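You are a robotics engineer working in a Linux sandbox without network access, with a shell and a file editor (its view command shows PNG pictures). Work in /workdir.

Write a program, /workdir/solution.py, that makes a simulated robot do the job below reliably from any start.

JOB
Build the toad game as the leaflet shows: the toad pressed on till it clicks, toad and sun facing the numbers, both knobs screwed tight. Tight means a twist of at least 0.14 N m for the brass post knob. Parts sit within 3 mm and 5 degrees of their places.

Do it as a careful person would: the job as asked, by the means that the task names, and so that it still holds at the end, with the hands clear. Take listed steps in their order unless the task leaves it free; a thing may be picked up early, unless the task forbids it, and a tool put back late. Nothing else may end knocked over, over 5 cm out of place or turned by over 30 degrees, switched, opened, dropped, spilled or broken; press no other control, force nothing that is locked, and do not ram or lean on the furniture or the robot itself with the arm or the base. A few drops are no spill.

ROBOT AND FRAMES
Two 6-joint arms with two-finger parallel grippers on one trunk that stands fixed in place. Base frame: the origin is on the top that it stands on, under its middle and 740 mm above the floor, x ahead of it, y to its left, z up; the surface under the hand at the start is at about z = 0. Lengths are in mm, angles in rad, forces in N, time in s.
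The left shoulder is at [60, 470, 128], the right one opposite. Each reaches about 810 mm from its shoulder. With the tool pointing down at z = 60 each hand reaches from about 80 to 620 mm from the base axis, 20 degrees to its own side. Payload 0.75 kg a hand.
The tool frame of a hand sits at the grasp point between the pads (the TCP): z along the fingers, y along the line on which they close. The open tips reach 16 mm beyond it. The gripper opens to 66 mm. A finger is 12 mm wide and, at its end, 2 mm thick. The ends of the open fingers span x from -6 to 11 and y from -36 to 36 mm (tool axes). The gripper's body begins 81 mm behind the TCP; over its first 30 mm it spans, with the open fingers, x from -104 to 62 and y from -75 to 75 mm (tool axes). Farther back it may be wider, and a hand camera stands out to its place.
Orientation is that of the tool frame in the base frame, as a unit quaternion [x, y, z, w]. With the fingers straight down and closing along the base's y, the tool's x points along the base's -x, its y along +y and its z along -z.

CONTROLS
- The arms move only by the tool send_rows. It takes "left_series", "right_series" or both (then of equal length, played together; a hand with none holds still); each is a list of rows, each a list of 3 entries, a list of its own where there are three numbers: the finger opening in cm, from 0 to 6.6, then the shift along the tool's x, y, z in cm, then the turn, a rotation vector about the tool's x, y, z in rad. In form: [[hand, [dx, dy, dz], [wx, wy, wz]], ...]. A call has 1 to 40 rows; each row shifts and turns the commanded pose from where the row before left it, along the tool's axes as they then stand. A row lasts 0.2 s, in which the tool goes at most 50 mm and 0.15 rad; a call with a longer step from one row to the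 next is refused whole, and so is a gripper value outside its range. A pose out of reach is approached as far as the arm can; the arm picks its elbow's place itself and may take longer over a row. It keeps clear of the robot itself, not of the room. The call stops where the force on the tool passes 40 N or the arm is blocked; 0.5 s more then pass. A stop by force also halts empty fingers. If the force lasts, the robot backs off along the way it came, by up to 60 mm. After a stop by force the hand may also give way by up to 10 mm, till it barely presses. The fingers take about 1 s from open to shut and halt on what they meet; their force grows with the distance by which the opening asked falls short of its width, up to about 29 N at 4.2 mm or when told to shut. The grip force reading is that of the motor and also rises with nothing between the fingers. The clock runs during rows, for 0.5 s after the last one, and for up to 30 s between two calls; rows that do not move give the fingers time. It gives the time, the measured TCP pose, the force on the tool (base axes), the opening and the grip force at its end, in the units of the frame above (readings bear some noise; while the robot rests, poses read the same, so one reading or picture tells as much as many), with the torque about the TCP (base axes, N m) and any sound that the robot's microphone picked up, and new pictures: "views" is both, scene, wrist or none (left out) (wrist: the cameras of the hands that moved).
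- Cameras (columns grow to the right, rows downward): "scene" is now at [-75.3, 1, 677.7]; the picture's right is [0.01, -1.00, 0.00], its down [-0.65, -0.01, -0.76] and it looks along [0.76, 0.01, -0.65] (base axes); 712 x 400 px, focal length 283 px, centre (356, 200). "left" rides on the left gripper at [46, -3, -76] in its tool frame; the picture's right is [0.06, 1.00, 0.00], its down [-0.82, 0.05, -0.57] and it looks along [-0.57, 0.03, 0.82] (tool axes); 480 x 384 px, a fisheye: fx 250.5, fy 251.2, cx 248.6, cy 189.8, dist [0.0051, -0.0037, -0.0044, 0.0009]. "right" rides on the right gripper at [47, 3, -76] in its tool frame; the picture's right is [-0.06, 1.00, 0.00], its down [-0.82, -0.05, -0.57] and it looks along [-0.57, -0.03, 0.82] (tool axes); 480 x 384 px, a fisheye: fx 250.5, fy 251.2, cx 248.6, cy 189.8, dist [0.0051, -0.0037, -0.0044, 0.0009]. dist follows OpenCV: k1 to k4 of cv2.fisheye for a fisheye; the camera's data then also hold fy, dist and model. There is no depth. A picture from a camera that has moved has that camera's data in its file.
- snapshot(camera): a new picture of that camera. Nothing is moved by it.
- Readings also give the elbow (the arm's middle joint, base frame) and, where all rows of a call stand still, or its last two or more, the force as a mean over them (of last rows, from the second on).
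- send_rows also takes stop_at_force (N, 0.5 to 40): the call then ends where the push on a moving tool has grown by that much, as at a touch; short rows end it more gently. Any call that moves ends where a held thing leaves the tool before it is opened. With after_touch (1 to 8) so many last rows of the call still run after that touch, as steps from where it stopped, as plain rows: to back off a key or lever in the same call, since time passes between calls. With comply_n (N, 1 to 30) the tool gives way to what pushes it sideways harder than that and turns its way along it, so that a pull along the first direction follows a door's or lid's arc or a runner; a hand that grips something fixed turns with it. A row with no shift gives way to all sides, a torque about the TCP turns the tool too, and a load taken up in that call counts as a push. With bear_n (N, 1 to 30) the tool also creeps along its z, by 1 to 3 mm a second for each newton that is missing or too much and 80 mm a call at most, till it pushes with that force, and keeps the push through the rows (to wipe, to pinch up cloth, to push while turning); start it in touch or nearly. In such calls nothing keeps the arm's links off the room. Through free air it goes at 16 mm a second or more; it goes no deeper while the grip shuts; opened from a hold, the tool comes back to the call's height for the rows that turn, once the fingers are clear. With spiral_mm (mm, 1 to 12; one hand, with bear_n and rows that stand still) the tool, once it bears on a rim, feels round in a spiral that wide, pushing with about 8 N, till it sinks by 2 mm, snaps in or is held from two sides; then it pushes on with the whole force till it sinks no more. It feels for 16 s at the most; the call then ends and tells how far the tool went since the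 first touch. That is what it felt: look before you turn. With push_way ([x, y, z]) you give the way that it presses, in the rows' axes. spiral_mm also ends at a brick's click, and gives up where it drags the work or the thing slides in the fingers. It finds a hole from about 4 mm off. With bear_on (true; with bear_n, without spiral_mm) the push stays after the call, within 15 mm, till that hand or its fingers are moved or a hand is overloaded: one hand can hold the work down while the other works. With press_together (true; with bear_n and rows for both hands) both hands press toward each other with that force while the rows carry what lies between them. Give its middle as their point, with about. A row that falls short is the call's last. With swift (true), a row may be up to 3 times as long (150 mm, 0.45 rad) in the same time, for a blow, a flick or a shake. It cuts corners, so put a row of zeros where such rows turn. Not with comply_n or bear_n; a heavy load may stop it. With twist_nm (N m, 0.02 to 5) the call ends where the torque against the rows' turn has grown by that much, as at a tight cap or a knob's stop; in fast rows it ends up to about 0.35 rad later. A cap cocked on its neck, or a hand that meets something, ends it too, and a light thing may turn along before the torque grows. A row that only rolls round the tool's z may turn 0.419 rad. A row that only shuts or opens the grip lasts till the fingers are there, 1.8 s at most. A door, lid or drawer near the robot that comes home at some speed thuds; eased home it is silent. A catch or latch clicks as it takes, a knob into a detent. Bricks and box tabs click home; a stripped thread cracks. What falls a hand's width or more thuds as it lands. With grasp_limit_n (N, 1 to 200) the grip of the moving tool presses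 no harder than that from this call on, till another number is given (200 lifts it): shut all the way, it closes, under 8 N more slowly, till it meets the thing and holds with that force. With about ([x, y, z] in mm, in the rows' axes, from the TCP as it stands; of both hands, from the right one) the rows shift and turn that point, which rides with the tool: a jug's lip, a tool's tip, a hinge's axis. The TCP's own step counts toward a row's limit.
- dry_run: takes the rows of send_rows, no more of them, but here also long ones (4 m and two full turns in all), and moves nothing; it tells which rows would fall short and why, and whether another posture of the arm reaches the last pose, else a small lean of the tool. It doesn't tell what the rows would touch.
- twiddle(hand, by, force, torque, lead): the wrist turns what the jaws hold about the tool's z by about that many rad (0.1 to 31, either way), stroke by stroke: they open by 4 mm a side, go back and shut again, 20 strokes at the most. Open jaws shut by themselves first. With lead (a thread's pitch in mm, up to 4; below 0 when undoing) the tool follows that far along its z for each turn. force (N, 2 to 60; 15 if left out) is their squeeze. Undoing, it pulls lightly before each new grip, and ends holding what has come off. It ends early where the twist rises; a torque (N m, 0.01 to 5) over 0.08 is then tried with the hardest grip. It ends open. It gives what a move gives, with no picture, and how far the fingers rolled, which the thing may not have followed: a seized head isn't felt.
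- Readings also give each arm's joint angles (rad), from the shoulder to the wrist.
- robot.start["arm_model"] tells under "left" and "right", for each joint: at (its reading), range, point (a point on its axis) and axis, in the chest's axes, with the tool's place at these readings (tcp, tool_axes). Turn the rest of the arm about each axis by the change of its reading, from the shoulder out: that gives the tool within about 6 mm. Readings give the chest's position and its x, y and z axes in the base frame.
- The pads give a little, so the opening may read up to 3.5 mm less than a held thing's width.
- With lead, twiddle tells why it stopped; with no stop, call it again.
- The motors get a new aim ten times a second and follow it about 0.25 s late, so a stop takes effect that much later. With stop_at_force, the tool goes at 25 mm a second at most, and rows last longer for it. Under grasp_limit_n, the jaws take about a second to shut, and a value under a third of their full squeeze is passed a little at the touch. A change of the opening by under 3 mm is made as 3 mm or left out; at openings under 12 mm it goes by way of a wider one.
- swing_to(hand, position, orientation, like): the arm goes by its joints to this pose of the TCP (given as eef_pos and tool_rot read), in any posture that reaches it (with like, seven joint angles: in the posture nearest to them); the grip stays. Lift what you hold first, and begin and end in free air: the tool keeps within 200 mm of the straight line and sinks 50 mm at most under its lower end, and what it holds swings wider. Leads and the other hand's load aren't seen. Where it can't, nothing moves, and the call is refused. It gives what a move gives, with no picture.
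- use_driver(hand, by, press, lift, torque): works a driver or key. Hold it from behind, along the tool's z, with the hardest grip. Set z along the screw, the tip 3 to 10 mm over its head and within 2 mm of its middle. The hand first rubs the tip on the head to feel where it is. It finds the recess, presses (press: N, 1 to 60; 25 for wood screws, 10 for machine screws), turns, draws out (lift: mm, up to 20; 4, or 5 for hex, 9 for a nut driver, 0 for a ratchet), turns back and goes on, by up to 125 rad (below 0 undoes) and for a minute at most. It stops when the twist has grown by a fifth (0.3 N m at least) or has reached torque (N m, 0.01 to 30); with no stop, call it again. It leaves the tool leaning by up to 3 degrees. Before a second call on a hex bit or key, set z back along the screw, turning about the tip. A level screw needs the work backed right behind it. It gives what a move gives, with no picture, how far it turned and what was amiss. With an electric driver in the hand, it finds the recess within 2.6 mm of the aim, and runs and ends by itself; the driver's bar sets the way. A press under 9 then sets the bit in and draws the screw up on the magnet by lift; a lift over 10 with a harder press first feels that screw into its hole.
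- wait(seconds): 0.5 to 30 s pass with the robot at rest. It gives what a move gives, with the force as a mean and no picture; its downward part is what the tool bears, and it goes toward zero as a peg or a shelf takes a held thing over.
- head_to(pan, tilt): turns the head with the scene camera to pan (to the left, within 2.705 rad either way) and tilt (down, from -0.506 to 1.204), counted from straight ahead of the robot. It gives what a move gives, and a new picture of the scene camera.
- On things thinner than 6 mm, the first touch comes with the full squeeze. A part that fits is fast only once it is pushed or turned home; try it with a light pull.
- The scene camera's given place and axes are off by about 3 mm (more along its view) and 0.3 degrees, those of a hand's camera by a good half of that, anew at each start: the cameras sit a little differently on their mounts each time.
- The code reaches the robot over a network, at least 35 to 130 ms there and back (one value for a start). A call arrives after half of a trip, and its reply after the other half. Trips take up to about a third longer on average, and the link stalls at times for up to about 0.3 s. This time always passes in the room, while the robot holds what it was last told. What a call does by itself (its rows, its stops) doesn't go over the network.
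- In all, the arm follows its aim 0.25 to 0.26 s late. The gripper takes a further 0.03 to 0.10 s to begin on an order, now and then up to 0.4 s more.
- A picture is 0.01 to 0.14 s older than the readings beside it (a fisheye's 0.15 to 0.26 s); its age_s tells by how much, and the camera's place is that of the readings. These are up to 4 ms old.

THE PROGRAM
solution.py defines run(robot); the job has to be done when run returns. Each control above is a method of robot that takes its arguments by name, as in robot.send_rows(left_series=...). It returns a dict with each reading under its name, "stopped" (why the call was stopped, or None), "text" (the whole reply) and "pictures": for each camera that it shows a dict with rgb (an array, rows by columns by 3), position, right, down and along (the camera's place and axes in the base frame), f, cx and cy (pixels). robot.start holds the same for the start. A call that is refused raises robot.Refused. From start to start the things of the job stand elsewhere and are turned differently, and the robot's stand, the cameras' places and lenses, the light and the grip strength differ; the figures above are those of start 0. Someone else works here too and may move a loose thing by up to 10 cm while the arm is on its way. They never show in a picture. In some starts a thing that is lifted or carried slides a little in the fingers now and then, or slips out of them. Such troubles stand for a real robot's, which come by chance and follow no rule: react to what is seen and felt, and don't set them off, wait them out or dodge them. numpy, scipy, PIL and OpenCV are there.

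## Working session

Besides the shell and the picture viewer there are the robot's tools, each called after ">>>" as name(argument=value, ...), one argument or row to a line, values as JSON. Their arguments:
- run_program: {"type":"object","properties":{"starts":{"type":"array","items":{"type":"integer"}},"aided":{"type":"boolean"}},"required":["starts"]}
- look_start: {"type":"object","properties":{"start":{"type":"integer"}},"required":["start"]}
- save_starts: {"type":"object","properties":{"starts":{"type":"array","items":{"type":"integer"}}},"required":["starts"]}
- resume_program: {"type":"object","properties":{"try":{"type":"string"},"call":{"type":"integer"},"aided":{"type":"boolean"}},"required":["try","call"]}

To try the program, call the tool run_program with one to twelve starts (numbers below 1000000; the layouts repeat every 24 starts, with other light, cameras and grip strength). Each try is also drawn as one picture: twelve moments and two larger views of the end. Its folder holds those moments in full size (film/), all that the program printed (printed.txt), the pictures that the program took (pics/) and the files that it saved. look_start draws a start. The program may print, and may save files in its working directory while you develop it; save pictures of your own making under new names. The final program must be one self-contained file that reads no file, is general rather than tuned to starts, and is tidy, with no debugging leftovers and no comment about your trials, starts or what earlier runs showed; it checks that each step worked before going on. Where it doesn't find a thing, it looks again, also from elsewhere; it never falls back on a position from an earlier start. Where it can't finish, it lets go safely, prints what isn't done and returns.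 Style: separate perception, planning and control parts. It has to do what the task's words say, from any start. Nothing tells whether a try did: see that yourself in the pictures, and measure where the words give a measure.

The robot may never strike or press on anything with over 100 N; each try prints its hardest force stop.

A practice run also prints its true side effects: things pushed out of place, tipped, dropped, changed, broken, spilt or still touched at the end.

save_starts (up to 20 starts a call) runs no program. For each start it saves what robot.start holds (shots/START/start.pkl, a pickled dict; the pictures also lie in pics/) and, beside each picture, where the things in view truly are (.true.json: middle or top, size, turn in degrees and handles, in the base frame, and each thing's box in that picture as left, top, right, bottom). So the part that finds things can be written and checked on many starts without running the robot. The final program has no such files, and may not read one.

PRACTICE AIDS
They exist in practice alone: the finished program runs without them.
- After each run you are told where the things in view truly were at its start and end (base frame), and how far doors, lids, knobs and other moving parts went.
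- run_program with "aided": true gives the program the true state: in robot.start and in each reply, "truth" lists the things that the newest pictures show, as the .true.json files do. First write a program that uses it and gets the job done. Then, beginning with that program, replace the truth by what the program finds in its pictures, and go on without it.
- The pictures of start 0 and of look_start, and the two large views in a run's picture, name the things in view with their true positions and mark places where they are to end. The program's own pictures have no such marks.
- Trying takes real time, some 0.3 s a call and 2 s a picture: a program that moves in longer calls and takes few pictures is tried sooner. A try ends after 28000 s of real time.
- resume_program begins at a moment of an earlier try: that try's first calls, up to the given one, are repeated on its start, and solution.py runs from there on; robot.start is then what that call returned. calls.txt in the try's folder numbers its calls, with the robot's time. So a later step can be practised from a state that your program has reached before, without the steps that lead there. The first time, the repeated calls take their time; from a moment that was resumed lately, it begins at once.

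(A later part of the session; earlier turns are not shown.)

```bash
cd /workdir; cat runs/042_start130/log.txt | cut -c1-220
```

```text
[0 0 0] ===== g ()
[0 0 0] CHECKPOINT
[43 130 160] search toad True (598.7 -152.3 5.0 | 0.0 0.0 93.8) [0.85 0.87]
[43 130 161] search wheel True (598.8 -276.4 5.0 | 0.0 0.0 1.4) [0.86 0.88]
[43 130 163] search knob True (618.8 -403.2 0.0 | 0.0 0.0 0.1) [0.89 0.88]
[43 130 165] search knob True (564.5 -403.2 0.3 | -1.0 4.1 0.1) [0.88 0.89]
[46 144 186] search bridge True (680.8 345.8 3.9 | -0.3 5.2 -24.0) [0.84 0.95]
[46 144 195] search bridge True (512.8 502.2 1.1 | -11.7 0.1 164.9) [0.87 0.85]
[46 144 195]   true cabinet [471.0, 37.0, 59.0] 177.0 0 [0.0, 117.0] believed (475.6 37.9 0.0 | 0.0 0.0 177.7) [476.  38.  58.]
[46 144 195]   true deck [446.0, -231.0, 40.0] 88.0 0 [23.0, 57.0] believed (451.1 -229.6 23.0 | -0.0 -0.0 88.2) [ 451. -230.   40.]
[46 144 195]   true deck tray [496.0, -233.0, 12.0] 88.0 0 [0.0, 23.0] believed (498.9 -230.9 -0.0 | -0.0 -0.0 88.3) [ 499. -231.   11.]
[46 144 195]   true board tray [534.0, 332.0, 10.0] 84.0 0 [0.0, 19.0] believed (537.0 335.1 -0.0 | 0.0 -0.0 83.8) [537. 335.   9.]
[46 144 195]   true sun board [413.0, 345.0, 58.0] 84.0 0 [5.0, 111.0] believed (416.4 347.6 5.0 | -0.0 -0.0 83.9) [416. 348.  58.]
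[46 144 195]   true side board [458.0, 340.0, 32.0] 84.0 0 [5.0, 59.0] believed (462.2 342.9 5.0 | -0.0 -0.0 83.8) [462. 343.  32.]
[46 144 195]   true side board [504.0, 335.0, 32.0] 84.0 0 [5.0, 59.0] believed (508.2 337.8 5.0 | -0.0 -0.0 83.8) [508. 338.  32.]
[46 144 195]   true divider [550.0, 330.0, 28.0] 84.0 0 [5.0, 51.0] believed (554.3 332.8 5.0 | -0.0 -0.0 83.8) [554. 333.  28.]
[46 144 195]   true divider [595.0, 325.0, 28.0] 84.0 0 [5.0, 51.0] believed (600.3 327.9 5.0 | 0.0 -0.0 83.7) [600. 328.  28.]
[46 144 195]   true toad [598.0, -154.0, 34.0] 88.0 0 [5.0, 62.0] believed (598.7 -152.3 5.0 | 0.0 0.0 93.8) [ 602. -152.   33.]
[46 144 195]   true wheel [594.0, -278.0, 16.0] -179.0 0 [5.0, 27.0] believed (598.8 -276.4 5.0 | 0.0 0.0 1.4) [ 599. -276.   16.]
[46 144 195]   true knob [613.0, -404.0, 9.0] 81.0 0 [0.0, 19.0] believed (618.8 -403.2 0.0 | 0.0 0.0 0.1) [ 619. -403.    9.]
[46 144 195]   true knob [560.0, -404.0, 9.0] 16.0 0 [0.0, 19.0] believed (564.5 -403.2 0.3 | -1.0 4.1 0.1) [ 565. -403.   10.]
[46 144 195]   true bridge [678.0, 342.0, 22.0] -24.0 6 [0.0, 43.0] believed (680.8 345.8 3.9 | -0.3 5.2 -24.0) [682. 345.  22.]
[46 144 195]   true bridge [678.0, 342.0, 22.0] -24.0 6 [0.0, 43.0] believed (512.8 502.2 1.1 | -11.7 0.1 164.9) [512. 499.  19.]
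[46 144 195] ===== set_cabinet ()
[46 144 195] CHECKPOINT
[51 176 219] find_near leaflet True (204.4 83.1 0.0 | 0.0 0.0 94.5) [0.84 1.  ]
[51 176 219] table [('cabinet', 0.95), ('deck tray', 0.95), ('leaflet', 0.84), ('board tray', 0.95)]
[51 176 220] pull 15 (490.0 52.1 0.0 | 0.0 0.0 129.7) goal (430.0 52.1 0.0 | 0.0 0.0 90.0) crowd 28 ['(122.0 -95.0 94.0 | -180.0 0.0 -90.0)', '(122.0 100.1 94.3 | 180.0 35.0 90.0)']
[61 194 235] fingers 0 [23.9, 23.9]
[66 202 253] find_near cabinet True (504.0 56.3 0.0 | 0.0 0.0 135.8) [0.92 0.76]
[66 202 254] pull 20 (430.0 52.1 0.0 | 0.0 0.0 90.0) goal (430.0 52.1 0.0 | 0.0 0.0 90.0) crowd 7 ['(122.0 101.0 94.0 | -180.0 0.0 -90.0)', '(-122.0 97.9 94.5 | 180.0 20.0 90.0)']
[77 224 272] fingers 0 [23.9, 23.9]
[82 233 284] find_near cabinet True (425.9 58.2 0.0 | 0.0 0.0 92.1) [0.94 0.7 ]
[82 233 285] ===== build_in divider
[82 233 285] CHECKPOINT
[83 233 287] table [('cabinet', 0.94), ('deck tray', 0.95), ('leaflet', 0.85), ('board tray', 0.92)]
[83 233 287] ROUTE divider left fit 1.0 pad[ 0  0 34] lean0 w6 (425.3 95.0 10.0 | -0.0 0.0 -177.7) None
[83 233 287] ROUTE divider left fit 2.1 pad[ 0  0 34] lean15 w6 (428.1 25.1 10.0 | -0.0 0.0 -177.7) None
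[83 233 287] ROUTE divider left fit 2.9 pad[ 0  0 34] lean15 w6 (425.3 95.0 10.0 | -0.0 0.0 -177.7) None
[83 233 287] ROUTE divider left fit 3.9 pad[ 0  0 34] lean15 w6 (428.1 25.1 10.0 | -0.0 0.0 -177.7) None
[83 233 287] ROUTE divider left fit 1.0 pad[ 0  0 34] lean0 w6 (425.3 95.0 10.0 | -0.0 0.0 -177.7) None
[88 248 299] sight divider True [0.92 0.67] (563.1 345.5 5.0 | 0.0 0.0 83.2) 
[91 250 302] sight divider True [0.94 0.69] (563.8 345.2 5.0 | 0.0 -0.0 84.1) 
[95 255 306] fingers 0 [4.8]
[98 258 309] sight divider True [0.93 0.71] (563.7 346.6 27.9 | 0.3 0.3 84.0) 
[98 258 309] ROUTE divider left fit 0.8 pad[-2 -1 34] lean0 w5 (425.3 95.0 10.0 | 0.0 0.0 -177.7) None
[102 270 323] sight divider True [0.95 0.92] (423.4 97.4 70.6 | -0.2 -2.0 -178.1) 
[109 287 348] in hand (0.00 0.00 0.00 | 0.00 0.00 0.00)
[109 287 348] sight divider True [0.83 0.94] (425.7 97.9 74.7 | 0.4 -0.7 -178.0) 
[109 287 348] observed 3 x -0.6..-0.6 y -4.0..-2.9 z 63.8..65.6 (0.51 0.34 0.51 | -0.04 -0.24 -0.03) [0.89 0.84]
[116 296 361] watch x 0.0..0.1 y -1.6..-0.2 z 50.0..50.3 | x 0.4..0.5 y -1.7..-0.3 z 50.6..50.7 [0.87 0.89]
[123 302 371] watch x 0.1..0.1 y -0.1..0.1 z 51.5..52.0 | x 0.1..0.1 y 0.5..0.6 z 52.0..52.5 [0.88 0.88]
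[124 305 374] lowered (0.21 -0.73 -0.34 | 0.00 -0.05 -0.09) [ 1.2 -1.3  2.2]
[128 307 378] watch x -0.2..-0.2 y -0.9..-0.6 z 41.3..41.4 | x -0.4..-0.4 y -0.8..-0.8 z 40.9..41.2 [0.86 0.92]
[135 313 386] watch x 0.2..0.2 y 0.1..0.2 z 21.8..21.8 | x -0.1..-0.1 y -0.8..-0.4 z 22.2..22.6 [0.76 0.92]
[136 315 389] lowered (0.21 -0.56 -0.80 | -0.12 -0.13 0.13) [ 0.5 -1.1  2. ]
[140 318 393] watch x -0.1..-0.1 y -0.6..-0.3 z 13.6..14.0 | x 0.1..0.2 y -0.8..-0.6 z 12.6..13.3 [0.89 0.84]
[141 320 396] lowered (0.34 -0.33 -2.24 | -0.33 -0.01 -0.05) [-0.2 -0.3  4.1]
[141 320 396] INSERTED divider x -0.3..-0.3 y -0.2..-0.0 z -0.3..-0.2
[147 325 403] watch x -0.3..-0.3 y -0.2..-0.0 z -0.3..-0.2 | x -0.4..-0.4 y 0.0..0.2 z 0.1..0.7 [0.96 0.95]
[147 325 404] sight divider True [0.96 0.95] (425.4 94.8 10.4 | -0.1 0.2 -177.7) x -0.5..-0.4 y 0.1..0.2 z 0.1..0.8
[147 325 404]   true cabinet [422.0, 56.0, 59.0] 92.0 0 [0.0, 117.0] believed (426.4 59.9 0.0 | -0.0 0.0 92.4) [426.  60.  58.]
[147 325 404]   true divider [421.0, 91.0, 33.0] -178.0 0 [10.0, 56.0] believed (424.9 94.9 10.0 | 0.0 0.0 -177.6) [425.  95.  33.]
[147 325 404]   true divider [605.0, 336.0, 28.0] 83.0 0 [5.0, 51.0] believed (609.5 340.4 5.0 | 0.0 -0.0 83.1) [609. 340.  28.]
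[147 325 404] ===== build_in divider
[147 325 404] CHECKPOINT
[148 325 407] table [('cabinet', 0.95), ('deck tray', 0.94), ('leaflet', 0.87), ('board tray', 0.94)]
[148 325 407] ROUTE divider left fit 3.7 pad[ 0  0 34] lean15 w6 (427.8 23.8 10.0 | -0.0 0.0 -177.6) None
[153 340 416] sight divider True [0.94 0.83] (608.6 338.9 5.0 | 0.0 -0.0 83.2) 
[156 343 419] sight divider True [0.95 0.87] (608.5 338.7 5.0 | 0.0 -0.0 82.7) 
[159 346 423] fingers 0 [4.8]
[162 349 426] sight divider True [0.94 0.93] (608.8 339.4 27.7 | -0.3 -0.7 82.5) 
[162 349 426] ROUTE divider left fit 1.7 pad[ 0 -1 35] lean16 w5 (427.8 23.8 10.0 | 0.0 0.0 -177.6) None
[167 366 446] sight divider True [0.95 0.86] (426.8 26.2 72.4 | 0.0 -0.6 -178.2) 
[173 379 465] sight divider True [0.83 0.95] (427.0 26.7 72.4 | -0.2 0.7 -178.4) 
[173 379 465] observed 3 x 0.1..0.2 y -3.6..-1.7 z 61.5..63.3 (-0.37 0.53 -0.14 | -0.07 0.02 0.14) [0.84 0.82]
[180 385 475] watch x 0.6..0.6 y -0.4..0.2 z 50.1..50.2 | x 1.1..1.1 y -0.4..0.2 z 49.3..49.7 [0.88 0.92]
[187 391 484] watch x -0.1..-0.1 y -0.8..-0.6 z 50.3..50.5 | x -0.7..-0.6 y -0.7..-0.5 z 51.5..51.7 [0.9  0.93]
[188 394 487] lowered (-0.09 -0.56 -1.94 | 0.01 0.06 -0.22) [-0.3 -1.1  1.9]
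[192 396 490] watch x 0.5..0.6 y -0.8..-0.3 z 42.8..42.9 | x 0.8..0.8 y -1.2..-0.8 z 41.1..41.2 [0.87 0.92]
[199 402 499] watch x 0.4..0.4 y -0.6..-0.4 z 23.2..23.6 | x -0.0..-0.0 y -0.2..-0.1 z 22.9..23.2 [0.89 0.89]
[200 404 501] lowered (-0.09 -0.39 0.02 | 0.06 -0.20 -0.02) [ 0.3 -0.5  2.2]
[204 406 505] watch x 0.2..0.2 y -0.5..-0.4 z 12.7..13.2 | x 0.5..0.5 y -0.8..-0.6 z 11.9..12.4 [0.86 0.86]
[205 408 508] lowered (-0.22 -0.35 -2.39 | -0.03 0.03 -0.18) [-0.1 -2.1  7.4]
[205 408 508] INSERTED divider x 0.8..0.8 y -0.5..-0.1 z -0.3..-0.2
[211 414 514] watch x 0.8..0.8 y -0.5..-0.1 z -0.3..-0.2 | x 0.6..0.6 y 0.2..0.5 z -0.2..0.1 [0.95 0.88]
[211 414 515] sight divider True [0.95 0.88] (426.4 23.8 10.0 | 0.2 0.1 -177.7) x 0.6..0.6 y 0.3..0.4 z -0.1..0.1
[211 414 515]   true cabinet [422.0, 56.0, 59.0] 92.0 0 [0.0, 117.0] believed (425.5 59.1 -0.0 | -0.0 -0.0 92.4) [426.  59.  58.]
[211 414 515]   true divider [421.0, 91.0, 33.0] -178.0 0 [10.0, 56.0] believed (424.3 94.1 10.0 | -0.1 -0.0 -177.7) [424.  94.  33.]
[211 414 515]   true divider [423.0, 21.0, 33.0] -178.0 0 [10.0, 56.0] believed (426.9 24.1 10.0 | -0.0 0.0 -177.6) [427.  24.  33.]
[211 414 515] ===== build_in deck
[211 414 515] CHECKPOINT
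[212 414 517] table [('cabinet', 0.96), ('deck tray', 0.94), ('leaflet', 0.87), ('board tray', 0.94)]
[212 414 517] ROUTE deck right fit 4.8 pad[ 0 30 19] lean30 w14 (426.5 58.8 58.0 | 0.0 -0.0 92.4) None
[216 426 525] sight deck True [0.9  0.97] (443.3 -243.8 23.0 | -0.0 0.0 88.9) 
[219 429 528] sight deck True [0.91 0.98] (443.4 -243.3 23.0 | -0.0 -0.0 88.7) 
[223 433 533] fingers 0 [13.4]
[226 436 538] sight deck True [0.94 0.96] (441.9 -242.7 43.0 | 0.5 0.1 88.7) 
[226 436 538] ROUTE deck right fit 3.0 pad[-1 30 20] lean30 w13 (426.5 58.8 58.0 | 0.0 0.0 92.4) None
[230 448 553] sight deck True [0.96 0.97] (422.2 57.9 118.9 | 0.4 0.2 92.3) 
[237 461 572] sight deck True [0.81 0.95] (422.3 57.8 115.9 | 0.4 0.5 92.6) 
[237 461 572] observed 3 x -0.9..-0.3 y 4.0..4.7 z 56.3..59.5 (0.92 0.14 0.68 | -0.13 0.08 0.04) [0.89 0.59]
[244 468 581] watch x -0.9..-0.3 y 0.6..1.4 z 48.5..49.7 | x -1.1..-0.9 y 1.0..1.3 z 49.3..50.7 [0.88 0.95]
[251 473 590] watch x -0.1..0.1 y 0.4..0.6 z 49.0..49.9 | x 0.2..0.5 y 0.6..1.0 z 48.8..49.7 [0.9  0.95]
[258 480 599] watch x -0.4..-0.2 y 0.9..1.2 z 47.8..48.6 | x -0.5..-0.5 y 1.0..1.0 z 48.4..49.5 [0.89 0.95]
[259 482 603] lowered (-0.86 -0.65 -1.24 | 0.03 -0.33 0.45) [1.5 2.3 2. ]
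[263 485 607] watch x -2.3..-1.2 y 0.0..1.4 z 40.4..42.4 | x -2.8..-1.3 y 0.8..2.1 z 32.6..48.0 [0.91 0.95]
[271 491 617] watch x -1.5..-1.1 y 0.1..0.6 z 49.0..49.2 | x -2.4..-1.4 y -0.3..1.0 z 48.5..51.9 [0.88 0.95]
[278 497 626] watch x -0.6..-0.2 y 0.8..1.2 z 50.7..52.8 | x -1.3..-0.8 y 0.3..0.9 z 51.1..53.1 [0.87 0.95]
[285 502 635] watch x 0.7..0.8 y -0.5..-0.3 z 51.1..52.7 | x 0.8..1.4 y -0.3..0.4 z 50.7..52.2 [0.9  0.95]
[286 505 638] lowered (-0.03 -1.31 -0.73 | -0.06 0.14 0.07) [1.4 1.1 0.4]
[290 507 643] watch x -0.6..-0.3 y 1.1..1.5 z 41.3..41.9 | x -1.4..-1.3 y 0.1..0.2 z 40.8..41.1 [0.91 0.95]
[297 513 651] watch x -0.0..0.4 y -0.6..-0.0 z 11.6..12.3 | x 0.1..0.4 y -0.5..-0.0 z 11.1..12.5 [0.92 0.96]
[298 515 653] lowered (-0.34 -0.38 -0.37 | -0.04 0.09 0.05) [1.3 0.9 0.5]
[302 518 658] watch x -0.6..-0.4 y 0.2..0.5 z 0.9..1.3 | x -1.3..-1.0 y -0.5..-0.1 z 0.3..0.8 [0.93 0.96]
[303 519 661] lowered (1.55 0.60 -2.87 | -0.21 0.28 0.14) [-1.3 -3.4 -0.2]
[303 519 661] INSERTED deck x -0.7..-0.0 y -1.1..-0.2 z 0.2..1.5
[309 524 668] watch x -0.7..-0.0 y -1.1..-0.2 z 0.2..1.5 | x -0.4..0.3 y -0.5..0.4 z 0.3..0.7 [0.93 0.97]
[309 524 669] sight deck True [0.93 0.97] (426.0 58.4 58.5 | -0.0 -0.1 92.2) x -0.4..0.3 y -0.5..0.4 z 0.4..0.7
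[309 524 669]   true cabinet [422.0, 56.0, 59.0] 92.0 0 [0.0, 117.0] believed (426.0 58.4 0.0 | -0.0 -0.0 92.5) [426.  58.  58.]
[309 524 669]   true deck [422.0, 57.0, 75.0] 92.0 0 [58.0, 92.0] believed (426.0 58.4 58.0 | -0.0 -0.0 92.5) [426.  58.  75.]
[309 524 669] ===== ferry knob
[309 524 669] CHECKPOINT
[310 524 671] table [('cabinet', 0.96), ('deck tray', 0.93), ('leaflet', 0.87), ('board tray', 0.95)]
[310 524 680] ROUTE knob right rest 15.0 pad[ 1 -3 13] lean30 w25 (367.5 80.0 66.0 | 0.0 0.0 -90.0) None
[314 545 695] sight knob True [0.88 0.96] (619.3 -402.0 0.0 | -0.0 0.0 0.1) 
[317 548 698] sight knob True [0.87 0.98] (618.6 -402.7 0.0 | -0.0 0.0 0.1) 
[320 551 701] fingers 0 [24.1]
[323 554 704] sight knob True [0.8  0.97] (618.4 -401.7 26.5 | -0.1 -0.4 0.3) 
[323 554 719] ROUTE knob right hand over 43.0 pad[ 1 -2 10] lean30 w24 (397.3 94.0 195.9 | 41.1 54.5 -104.7) pad[0 0 5] lean120 w25
[329 587 763] sight knob True [0.78 0.67] (396.5 96.6 191.7 | 38.1 52.9 -105.7) 
[332 590 766] sight knob True [0.75 0.77] (396.0 96.1 190.5 | 38.0 52.0 -106.6) 
[335 594 769] fingers 0 [26.0]
[338 597 774] PRINT Trouble: there is no way to bring the knob to its place.
[341 600 777] table [('cabinet', 0.95), ('deck tray', 0.94), ('leaflet', 0.85), ('board tray', 0.94)]
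[341 600 778] ROUTE knob left hand over 36.8 pad[-2  0  5] lean120 w26 (389.4 7.7 194.8 | 7.6 55.9 -76.5) pad[ 0 -3 10] lean0 w25
[347 616 796] sight knob True [0.83 0.87] (386.3 7.5 197.1 | 7.5 55.9 -77.1) 
[350 619 800] sight knob True [0.8  0.88] (385.5 7.7 196.7 | 8.7 57.4 -76.7) 
[354 624 806] fingers 0 [24.2]
[357 628 818] ROUTE knob right rest 39.1 pad[ 0 -3  9] lean1 w24 (315.0 -147.5 0.0 | 0.0 0.0 15.0) None
[360 639 833] sight knob True [0.81 0.93] (312.8 -144.7 23.8 | -2.4 -0.0 15.5) 
[364 645 840] in hand (0.58 0.87 4.92 | 22.30 -0.48 0.02)
[364 645 840] sight knob True [0.8  0.94] (312.4 -137.5 23.1 | 20.2 0.3 15.4) 
[364 645 840] observed 2 x 0.1..0.2 y 7.3..10.4 z 22.6..23.1 (-1.65 0.33 2.33 | -0.63 1.48 -0.13) None
[364 645 840] PRINT Trouble: the knob sits askew in the hand.
[367 648 844] table [('cabinet', 0.95), ('deck tray', 0.92), ('leaflet', 0.87), ('board tray', 0.96)]
[367 648 856] ROUTE knob right hand over 43.1 pad[ 0 -2  9] lean21 w24 (387.1 -84.0 193.5 | 24.9 -39.8 79.7) pad[0 0 5] lean120 w25
[372 675 894] in hand (0.52 -1.94 1.72 | -18.79 0.33 -0.05)
[372 675 894] sight knob True [0.84 0.81] (393.9 -84.6 195.4 | 3.6 -39.4 80.4) 
[375 679 899] sight knob True [0.77 0.84] (393.9 -83.3 196.7 | 4.6 -38.5 80.8) 
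[379 683 903] fingers 0 [24.5]
[382 687 908] PRINT Trouble: there is no way to bring the knob to its place.
[385 690 912] table [('cabinet', 0.96), ('deck tray', 0.93), ('leaflet', 0.85), ('board tray', 0.95)]
[385 690 912] ROUTE knob left hand over 36.8 pad[2 0 3] lean122 w24 (395.1 95.9 195.0 | -25.9 -52.8 80.1) pad[ 0 -3 10] lean0 w25
[390 698 924] sight knob True [0.82 0.88] (396.5 95.2 194.6 | -25.6 -53.2 80.5) 
[393 701 929] sight knob True [0.81 0.89] (396.5 95.7 194.7 | -25.4 -52.9 80.5) 
[397 706 935] fingers 0 [24.1]
[400 709 945] ROUTE knob right rest 39.3 pad[ 0 -4  9] lean0 w24 (315.0 -147.5 0.0 | 0.0 0.0 -150.0) None
[404 724 965] sight knob True [0.82 0.96] (317.3 -146.1 24.8 | -2.7 -0.7 -150.3) 
[408 732 974] in hand (-0.93 0.35 0.62 | 0.42 -1.45 0.22)
[408 732 974] sight knob True [0.83 0.96] (316.3 -145.9 24.5 | -3.0 -3.6 -149.8) 
[408 732 974] observed 2 x -2.5..-1.9 y -0.7..-0.3 z 24.5..24.5 (0.07 0.12 0.75 | 1.73 3.50 -0.55) None
[408 732 974] PRINT Trouble: the knob sits askew in the hand.
[408 732 974] PRINT Stopped there were too many troubles with one step
[408 732 974] ===== clear_hands ()
[408 732 974] CHECKPOINT
[412 740 982] sight knob True [0.85 0.95] (245.8 -198.3 24.8 | -0.7 -0.5 -150.1) 
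[415 745 989] in hand (0.52 1.08 -0.62 | 1.59 0.10 0.44)
[415 745 989] sight knob True [0.84 0.95] (247.3 -196.5 25.3 | -0.5 -1.5 -149.7) 
[415 745 989] observed 2 x -4.0..-3.8 y -1.8..-1.8 z 25.3..25.3 (0.14 -0.96 1.45 | 3.27 5.24 -0.82) None
[418 750 993] lowered (1.17 3.39 -5.24 | -0.54 0.07 -0.19) [-3.2 -3.2 20.2]
[423 762 1003] PRINT open {'toad': 1, 'wheel': 1, 'bridge': 2, 'sun board': 1, 'side board': 2, 'knob': 2} calls 423 t 762 real 1003
```

```bash
cd /workdir; cat src/i_skills.py
```

```text
# =============================================================================
# CONTROL: skills, which join planning, motion and looking
# =============================================================================
class Skills:
    """The moves that all skills build on."""

    def __init__(self, station, planner):
        self.station, self.planner, self.scene, self.arms = station, planner, station.scene, station.arms

    def travel(self, arm, goal, make_room=True):
        """Takes an arm to a posture by a free path; the other arm is parked if it is in the way."""
        if arm.adrift:
            self.station.recentre(arm)
        path = self.planner.path(arm, goal)
        if path is None and make_room:
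            self.park(self.planner.other(arm))
            path = self.planner.path(arm, goal)
        if path is None:
            raise Trouble(f"the {arm.side} arm finds no free path")
        if self.station.follow({arm: np.vstack([joint_line(a, b) for a, b in zip(path, path[1:])])}):
            raise Trouble(f"the {arm.side} arm was stopped on its way")

    def park(self, arm):
        rest = arm.linkage.joints(shift(300, arm.linkage.shoulder[1], 240) @ turn(EY, math.pi))
        if joint_distance(rest, arm.posture) > 30:
            self.travel(arm, rest, make_room=False)

    def glide_to(self, arm, T, pace=16.0):
        if self.station.follow({arm: self.station.line(arm, T)}, pace):
            raise Trouble(f"the {arm.side} hand met something")

    def open_wide(self, arm):
        """Takes the fingers of an empty hand out of its camera's way."""
        if arm.load is None and arm.asked < OPEN and self.planner.obstacles(arm).clearance(Figure(arm.linkage, OPEN), arm.posture)[0] > 4:
            self.station.set_fingers([arm], OPEN)

    def look_at(self, arm, thing, target, views, later=()):
        """Adds a view of a thing, from a new side of a point, to earlier ones, if the arm gets there."""
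        self.open_wide(arm)
        posture = self.planner.watch_post(arm, thing, target, views, later)
        if posture is not None:
            self.travel(arm, posture, make_room=not thing.held)
            views.append(self.station.look(arm))
            self.scene.refine(views, COARSE_FIT)

    def let_go(self, arm, spot=None):
        """Opens a hand and draws it back; its load stays on a spot, or with the other hand."""
        thing, arm.load = arm.load, None
        if spot is not None:
            thing.pass_to(spot.base, LEANING)
        self.station.relax(arm)
        self.station.set_fingers([arm], min(max(arm.asked, arm.opening + 14 * (arm.asked == 0)), OPEN))
        self.glide_to(arm, arm.T @ shift(z=-BACK_OFF))

    def withdraw(self, arm):
        """Takes a hand out from among the things, after something has gone wrong."""
        if arm.load is not None:
            self.station.relax(arm)
            if self.planner.obstacles().clearance(arm.figure(), arm.posture)[0] < 8:
                self.glide_to(arm, moved(arm.T, self.planner.rise(arm) * EZ), pace=8.0)
        elif arm.asked == 0 or self.planner.obstacles(arm).clearance(arm.figure(), arm.posture)[0] < 12:
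            self.let_go(arm)


class Scout(Skills):
    """Finds the things."""
    HEAD_TILT = 0.93

    def survey(self):
        """Finds the large things, learns the robot's own errors from them, and looks for the small ones; returns all parts."""
        views = self.calibrate(self.overview())
        parts = self.scene.all("deck", *RACKS)
        for kinds in (("toad", "wheel", "knob", "knob"), ("bridge", "bridge")):
            area, things = HAUNTS[kinds[0]], [Thing(kind) for kind in kinds]
            near = [view for view in views if view.shows_well(self.scene.spots(*area, 20)).mean() > 0.2]
            for thing in self.seek(things, area, near):
                thing.put(shift(*np.mean(area, axis=1)))
            parts += things
        return parts

    def overview(self):
        """Finds the large things in a view of the scene camera; if that fails, with the arms aside and the head turned otherwise."""
        for pan, tilt in ((0.0, 0.0), (0.0, -0.08), (0.12, 0.05), (-0.12, 0.05)):
            self.station.order("head_to", pan=pan, tilt=self.HEAD_TILT + tilt)
            view = self.station.look()
            try:
                self.scene.find_large_things(view)
                return view
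            except Trouble as trouble:
                print(f"Trouble: {trouble}.")
            for arm in self.arms:
                self.travel(arm, arm.linkage.joints(shift(250, arm.linkage.shoulder[1], 340) @ turn(EY, math.pi)))
        raise Trouble("the large things were not found")

    def calibrate(self, overview):
        """Finds the errors of the joint readings and of the cameras' places from views of the large things."""
        views, cabinet = [overview], self.scene.one("cabinet")
        loose = {thing.link: FLAT for thing in self.scene.all(*FURNITURE)}
        loose[overview.chain[1]] = (4.0, 0.4)
        for arm, tray in zip(self.arms, self.scene.all("board tray") + self.scene.all("deck")):
            loose.update({link: (1e-3, 3 * axis + 1e-4) for link, axis in zip(arm.errors, JOINT_AXES)})
            loose[arm.mount] = (1.8, 0.2)
            visited = []
            for landmark in (cabinet, cabinet, cabinet, tray, tray):
                visited.append(self.planner.viewpoint(arm, [landmark], (250, 300), 48, unlike=visited, tries=12))
                self.travel(arm, visited[-1])
                view = self.station.look(arm)
                view.free = {arm.drift: (arm.DRIFT_MM, arm.DRIFT_DEG)}
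                arm.drift.set(np.eye(4))
                if self.scene.orient(view, landmark, arm.drift, 9 if len(visited) < 4 else 5) > 0.6:
                    views.append(view)
                    if landmark is cabinet:
                        self.scene.locate(cabinet, views[1:], combos(cabinet.T, turns(EZ, 180)), SETTLED, keep=2)
                    self.scene.refine(views, COARSE_FIT[2:], loose)
            if sum(arm.mount in view.chain for view in views) < 3:
                raise Trouble(f"the {arm.side} hand's camera does not show the things as expected")
        self.station.head.set(overview.chain[1].T)
        return views

    def seek(self, things, area, views=(), fallen=False, looks=4):
        """Looks over an area, from more and more places, till some things are found; returns those that are not."""
        views, missing, unseen = list(views), list(things), self.scene.spots(*area, 20)
        for _ in range(looks):
            for view in views:
                unseen = unseen[~view.shows_well(unseen)]
            unseen = unseen if len(unseen) > 5 else self.scene.spots(*area, 20)
            arm = self.arms[int(unseen[:, 1].mean() < 0)]
            posture = self.planner.outlook(arm, unseen)
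            if posture is None or not missing:
                break
            self.open_wide(arm)
            self.travel(arm, posture)
            views.append(self.station.look(arm))
            self.scene.refine(views[-1:], COARSE_FIT)
            missing = [thing for thing in missing if not self.discover(thing, area, views, fallen)]
        return missing

    def discover(self, thing, area, views, fallen):
        """Searches views for a thing; one that may lie anyhow has to show in a close view too."""
        found = self.scene.search(thing, views, self.scene.spots(*area, 5), fallen)
        if found and fallen:
            try:
                self.look_at(self.arms[int(thing.middle[1] < 0)], thing, thing.middle, views)
            finally:
                self.scene.forget(thing)
            found = self.scene.search(thing, views, self.scene.spots(*area, 5), fallen)
        return found

    def find_again(self, thing):
        """Looks for a lost thing round the place where it was last, and then all over the table."""
        near = np.clip(thing.middle[:2, None] + (-130, 130), TABLE[:, :1], TABLE[:, 1:])
        tiles = itertools.product(*(zip(cuts, cuts[1:]) for cuts in (np.linspace(*TABLE[0], 3), np.linspace(*TABLE[1], 5))))
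        areas = [near, *sorted(tiles, key=lambda tile: norm(np.mean(tile, axis=1) - thing.middle[:2]))]
        for k, area in enumerate(areas):
            if not self.seek([thing], area, [] if thing.kind in SMALL else [self.station.look()], True, 2 if k else 4):
                return
        raise Trouble(f"the {thing.kind} was not found")

    def check_table(self):
        """Makes sure that the large things stand where they are thought to, and finds those again that do not."""
        def doubtful(view):
            self.scene.refine([view], COARSE_FIT)
            return [thing for thing in self.scene.all(*FURNITURE, "leaflet") if self.scene.evidence([view], thing)[0] < 0.5]

        if doubtful(self.station.look()):
            for arm in self.arms:
                self.park(arm)
            view = self.station.look()
            for thing in doubtful(view):
                if not self.scene.find_near(thing, view) and thing.kind == "cabinet":
                    raise Trouble("the cabinet was lost from sight")


class Hauler(Skills):
    """Slides the cabinet over the table."""

    def drag(self, track, grips):
        """Slides the cabinet along a track by two of its posts."""
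        station, cabinet = self.station, self.scene.one("cabinet")
        hands = list(zip(self.arms, grips))
        station.set_fingers(self.arms, POST_OPENING)
        for arm, grip in hands:
            self.travel(arm, arm.posture_for(moved(cabinet.T @ grip, POST_RISE * EZ)))
        views = [station.look(arm) for arm in self.arms]
        self.scene.refine(views, COARSE_FIT)
        if self.scene.evidence(views, cabinet)[0] < 0.55:
            return
        for rise in (POST_RISE - 5, POST_RISE - 15, 0):
            goals = {arm: arm.posture_for(moved(cabinet.T @ grip, rise * EZ)) for arm, grip in hands}
            stopped = station.follow({arm: np.linspace(arm.posture, goal, 8) for arm, goal in goals.items()}, 12)
            if stopped or rise == 0 and any(gap_between(arm.linkage.tool(goal), arm.linkage.tool(arm.posture))[0] > 8 for arm, goal in goals.items()):
                raise Trouble("a hand met the cabinet")
        station.set_fingers(self.arms, 0)
        if all(17 < arm.opening < 30 for arm in self.arms):
            holds = [inv(track[0]) @ arm.linkage.tool(arm.posture) for arm in self.arms]
            station.follow({arm: arm.linkage.joints(track @ hold, limited=False) for arm, hold in zip(self.arms, holds)}, 16, free=False)
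            ends = [arm.linkage.tool(arm.posture) @ inv(hold) for arm, hold in zip(self.arms, holds)]
            middle = blend(*ends, 0.5)
            cabinet.put(flat(*middle[:2, 3], yaw_of(middle)))
        station.set_fingers(self.arms, POST_OPENING)
        station.follow({arm: np.linspace(arm.posture, arm.posture_for(moved(arm.T, POST_RISE * EZ)), 8) for arm in self.arms}, 16)

    def place_cabinet(self, goal):
        """Slides the cabinet to a pose, in as many pulls as that takes."""
        cabinet = self.scene.one("cabinet")
        for _ in range(7):
            distance, angle = gap_between(cabinet.T, goal)
            if distance < 9 and angle < 4 * DEG:
                return
            self.drag(*self.planner.next_pull(goal))
            view = self.station.look()
            if not self.scene.find_near(cabinet, view):
                raise Trouble("the cabinet was lost from sight")
            self.scene.refine([view], COARSE_FIT, {thing.link: FLAT for thing in self.scene.all(*FURNITURE)})
        raise Trouble("the cabinet did not come to its place")


class Fitter(Skills):
    """Takes the parts and builds them in."""
    ASIDES = np.array([(0, 0, 0)] * 2 + [(side * x, side * y, 0) for x, y in ((0, 0.9), (0.9, 0.4), (0, 1.8), (1.8, -0.4)) for side in SIGNS])

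    def check_sight(self, thing, views):
        """Fits a thing, and what is round it, to new views; it must show about where it is thought to be."""
        self.scene.refine(views, COARSE_FIT)
        if thing.held and self.scene.evidence(views, thing)[0] < 0.75:
            self.scene.find_in_hand(thing, views)
            self.scene.refine(views)
        edges, colours = self.scene.evidence(views, thing)
        return edges > 0.5 and edges + 0.5 * colours > 0.72

    def miss(self, thing, what):
        """The trouble with a thing that was not there to be taken; one that lies about counts as lost."""
        if not thing.held:
            self.scene.forget(thing)
        return Trouble(f"the {thing.kind} {what}")

    def take(self, thing, hold):
        """Closes a hand on a thing, looking at it twice on the way in."""
        arm, grasp, station, views = hold.arm, hold.grasp, self.station, []
        station.set_fingers([arm], grasp.gape)
        self.travel(arm, arm.posture_for(thing.T @ grasp.pose @ shift(z=-BACK_OFF)))
        for back in (22, 0):
            views.append(station.look(arm))
            if not self.check_sight(thing, views) or not self.scene.evidence(views[-1:], thing)[0] > 0.4:
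                raise self.miss(thing, "is not where it was")
            miss = station.settle(arm, thing.T @ grasp.pose @ shift(z=-back), tolerance=1.5 if back else 0.8, tries=1 if back else 3)
        if miss > 4:
            raise Trouble(f"the hand did not get round the {thing.kind}")
        station.set_fingers([arm], 0)
        if not 0.7 * grasp.width - 1.2 < arm.opening < grasp.width + 7:
            station.set_fingers([arm], max(grasp.gape, min(arm.opening + 8, OPEN)))
            self.let_go(arm)
            raise self.miss(thing, "was not gripped")
        aside = (arm.T @ shift(y=apply(inv(arm.T) @ thing.T @ grasp.pose, PAD)[1]))[:3, 3] - arm.T[:3, 3]
        thing.put(moved(thing.T, -aside))
        thing.pass_to(Grip(arm), FAST)
        thing.carrier.square_up(thing)
        arm.load = thing

    def lift(self, arm):
        """Raises a hand straight up, till what it holds is clear of everything."""
        self.glide_to(arm, moved(arm.T, self.planner.rise(arm) * EZ))
        self.check_sight(arm.load, [self.station.look(arm)])

    def lower(self, thing, T, pace=4.0):
        """Lets a held thing down slowly, to where it may touch."""
        arm = thing.carrier.arm
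        thing.carrier.renew()
        if self.station.follow({arm: self.station.line(arm, T)}, pace, free=False):
            raise Trouble(f"the {thing.kind} was stopped on its way down")

    def check_room(self, thing, spot):
        """Makes sure that the hand can still bring a thing, as it now sits in the fingers, down on a spot."""
        if not self.planner.has_room(thing.carrier.arm, spot.tool(thing, 0)):
            raise Trouble(f"the {thing.kind} sits askew in the hand")

    def rest(self, thing, ground):
        """Sets a held thing down."""
        arm = thing.carrier.arm
        self.travel(arm, arm.posture_for(ground.tool(thing, LIFT)))
        self.observe(thing, ground, LIFT, count=1)
        self.check_room(thing, ground)
        self.station.settle(arm, ground.tool(thing, 8), tolerance=1.5, tries=2)
        self.lower(thing, ground.tool(thing, -2.5))
        self.let_go(arm, ground)
        thing.put(flat(*thing.T[:2, 3], yaw_of(thing.T), ground.T[2, 3]))
        self.scene.set_down(thing)

    def hand_over(self, thing, T, taker):
        giver = thing.carrier.arm
        self.travel(giver, giver.posture_for(T @ inv(thing.in_hand)))
        self.take(thing, taker)
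        self.let_go(giver)

    def observe(self, thing, spot, height, count=2):
        """Views of a held thing over its place: through its own hand's camera, and through the other's from so many sides."""
        arm = thing.carrier.arm
        views = [self.station.look(arm)]
        self.check_sight(thing, views)
        for _ in range(count):
            self.look_at(self.planner.other(arm), thing, apply(spot.T, height * EZ), views, [arm.posture_for(spot.tool(thing, 0))])
        if not self.check_sight(thing, views):
            raise Trouble(f"the {thing.kind} has shifted in the hand")
        if spot.base is not None and self.scene.evidence(views, spot.base)[0] < 0.45:
            raise Trouble(f"the {spot.base.kind} is not where it was")
        return views

    def watch(self, thing, earlier=()):
        """Looks through both hands' cameras, and fits what shows to these and to earlier views; returns the views that hold."""
        views = [self.station.look(arm) for arm in self.arms]
        self.scene.refine([*earlier, *views], COARSE_FIT[1:])
        if not thing.held or self.scene.evidence(views, thing)[0] > 0.48:
            return [*earlier, *views]
        if not self.check_sight(thing, views):
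            raise Trouble(f"the {thing.kind} has shifted in the hand")
        return views

    def aim(self, thing, spot, height, views, aside):
        """Brings a held thing to a height over its place, as the cameras see it; returns the views so far."""
        for _ in range(3):
            self.check_room(thing, spot)
            self.station.settle(thing.carrier.arm, spot.tool(thing, height, aside), tolerance=0.6, tries=3)
            views = self.watch(thing, views)
            if np.abs(spot.misses(thing)[:, :2] - aside[:2]).max() < 0.9:
                break
        return views

    def pass_lip(self, thing, spot, lip, views):
        """Lowers a held thing past a height at which it may catch; where it does, it is raised and aimed anew."""
        arm = thing.carrier.arm
        for aside in self.ASIDES:
            views = self.aim(thing, spot, lip + 3, views, aside)
            self.lower(thing, spot.tool(thing, lip - 7, aside))
            views = self.watch(thing)
            if spot.misses(thing)[:, 2].max() < lip - 3.5:
                return views
            self.glide_to(arm, spot.tool(thing, lip + 6), pace=8.0)
        raise Trouble(f"the {thing.kind} does not go in")

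    def insert(self, thing, spot, lips):
        """Brings a held thing into its place, past the heights at which it may catch."""
        arm = thing.carrier.arm
        self.travel(arm, arm.posture_for(spot.tool(thing, lips[0] + 15)))
        views = self.observe(thing, spot, lips[0] + 5)
        for lip in lips:
            views = self.pass_lip(thing, spot, lip, views)
        self.lower(thing, spot.tool(thing, 3.0 if thing.kind == "knob" else -2.5), pace=6.0)

    def check_seat(self, thing, spot):
        """Looks whether a part that was let go sits in its place; it is then taken as built in."""
        views = self.watch(thing)
        self.scene.locate(thing, views, np.array([thing.T, spot.T]), LEANING, keep=2)
        if not self.check_sight(thing, views):
            raise self.miss(thing, "is not where it was let go")
        if not spot.seats(thing):
            raise Trouble(f"the {thing.kind} does not sit in its place")
        thing.pin(Spot(spot.base, thing.T) if thing.kind == "wheel" else spot)

    def fetch(self, thing, step, place):
        """Gets a part, by whatever legs that takes, into a hand that can put it into a place; returns that as a spot."""
        base, last_way = self.scene.one(step.base), None
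        for _ in range(12):
            route = Router(self.planner, thing, base.T @ place, step.lips[0]).route(last_way)
            if not thing.held:
                self.take(thing, route.hold)
                self.lift(route.hold.arm)
                continue
            if route.way == "fit":
                return Spot(base, route.target)
            if route.way == "rest":
                self.rest(thing, Spot(self.scene.ground(route.target[None, :3, 3])[1][0], route.target))
            else:
                self.hand_over(thing, route.target, route.taker)
            last_way = route.way
        raise Trouble(f"the {thing.kind} did not get into a hand that can fit it")


class Fastener(Skills):
    """Presses the toad on and screws the knobs down."""
    KNOB_GAPE, KNOB_GRIP_Z, THREAD_Z, TIGHT_NM = 38.0, 20.5, 6.0, 0.21

    def clicked(self):
        return any(word in self.station.sounds for word in ("snap", "click"))

    def press_toad(self, toad):
        """Presses on the toad's back with the fingertips till it clicks."""
        station = self.station
        arm, tool = self.planner.press_post(toad)
        station.set_fingers([arm], 24)
        self.travel(arm, arm.posture_for(toad.T @ shift(z=30) @ tool))
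        self.scene.refine([station.look(arm)], COARSE_FIT)
        station.settle(arm, toad.T @ tool, tolerance=1.0)
        station.bear(arm, 30)
        for depth in (26, 34, 42):
            if not self.clicked():
                station.relax(arm)
                station.follow({arm: station.line(arm, moved(arm.T, -depth * EZ))}, 3.0, free=False)
        station.relax(arm)
        station.set_fingers([arm], 40)
        self.glide_to(arm, moved(arm.T, 35 * EZ))
        if not self.clicked():
            raise Trouble("the toad did not click")

    @staticmethod
    def thread(knob, spot, height):
        """Takes a knob as standing on its stud, at a height."""
        knob.pass_to(spot.base, THREADED)
        knob.put(spot.T @ shift(z=height))

    def start_knob(self, knob, spot):
        """Gives a knob, which is held on its stud, a first turn about the stud, and opens the hand."""
        arm = knob.carrier.arm
        angles = np.linspace(0, min(self.planner.roll_room(arm, knob, self.KNOB_GAPE)[1], 1.6), 12)
        axis = inv(arm.T) @ spot.T
        self.station.play({arm: arm.commanded @ axis @ turn(EZ, -angles[1:]) @ inv(axis)}, twist_nm=0.12)
        arm.load = None
        self.thread(knob, spot, self.THREAD_Z)
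        self.station.relax(arm)
        self.station.set_fingers([arm], self.KNOB_GAPE)

    def tighten(self, arm):
        """Turns on in small steps; returns whether the twist rose to that of a tight knob, and stayed there."""
        self.station.relax(arm)
        readings = 0
        for _ in range(10):
            self.station.roll(arm, 0.03, 0.03)
            readings = readings + 1 if arm.twist > self.TIGHT_NM else 0
            if readings == 2:
                return True
        return False

    def stroke(self, arm, knob, spot, gently):
        """Turns the open hand back, grips a knob anew and turns it on; returns whether it became tight."""
        station = self.station
        station.roll(arm, -self.planner.roll_room(arm, knob, self.KNOB_GAPE)[0], 0.41)
        views = [station.look(arm)]
        self.scene.refine(views, COARSE_FIT)
        if self.scene.evidence(views, knob)[0] < 0.4:
            self.scene.forget(knob)
            raise Trouble("the knob is not on its stud")
        height, down = spot.misses(knob)[0, 2], turn(EY, math.pi)
        station.settle(arm, knob.T @ flat(0, 0, yaw_of(inv(knob.T) @ arm.T @ down), self.KNOB_GRIP_Z) @ down, tolerance=1.2, tries=2)
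        station.set_fingers([arm], 0)
        if not 20 < arm.opening < 30:
            raise Trouble("the knob was not gripped")
        station.relax(arm)
        if height > self.THREAD_Z - 0.5:
            station.play({arm: [arm.commanded @ shift(z=3)]})
        room = self.planner.roll_room(arm, knob, self.KNOB_GAPE)[1] - 0.3
        stopped = station.roll(arm, *((0.4, 0.04) if gently else (room, 0.3 if height > 3 else 0.15)), twist_nm=0.12)
        tight = bool(stopped) and self.tighten(arm)
        station.relax(arm)
        station.set_fingers([arm], self.KNOB_GAPE)
        return tight and height < 2.8

    def screw(self, knob, spot):
        """Screws a knob that stands on its stud down, till it has proved tight in two grips running."""
        arm = self.arms[int(spot.T[1, 3] < self.scene.one("cabinet").T[1, 3])]
        self.park(self.planner.other(arm))
        if norm(apply(inv(knob.T), arm.T[:3, 3]) - self.KNOB_GRIP_Z * EZ) > 15:
            tools = combos(knob.T, shift(z=self.KNOB_GRIP_Z + BACK_OFF), turns(EZ, 30), turn(EY, math.pi))
            tool = tools[np.nanargmin(np.abs(arm.linkage.joints(tools)[:, 5]))]
            self.station.set_fingers([arm], self.KNOB_GAPE)
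            self.travel(arm, arm.posture_for(tool))
            self.scene.refine([self.station.look(arm)], COARSE_FIT)
            self.glide_to(arm, tool @ shift(z=BACK_OFF - 6))
        tight = False
        for _ in range(14):
            was_tight, tight = tight, self.stroke(arm, knob, spot, gently=tight)
            if was_tight and tight:
                knob.pin(spot)
                return self.let_go(arm)
        raise Trouble("the knob did not become tight")
```

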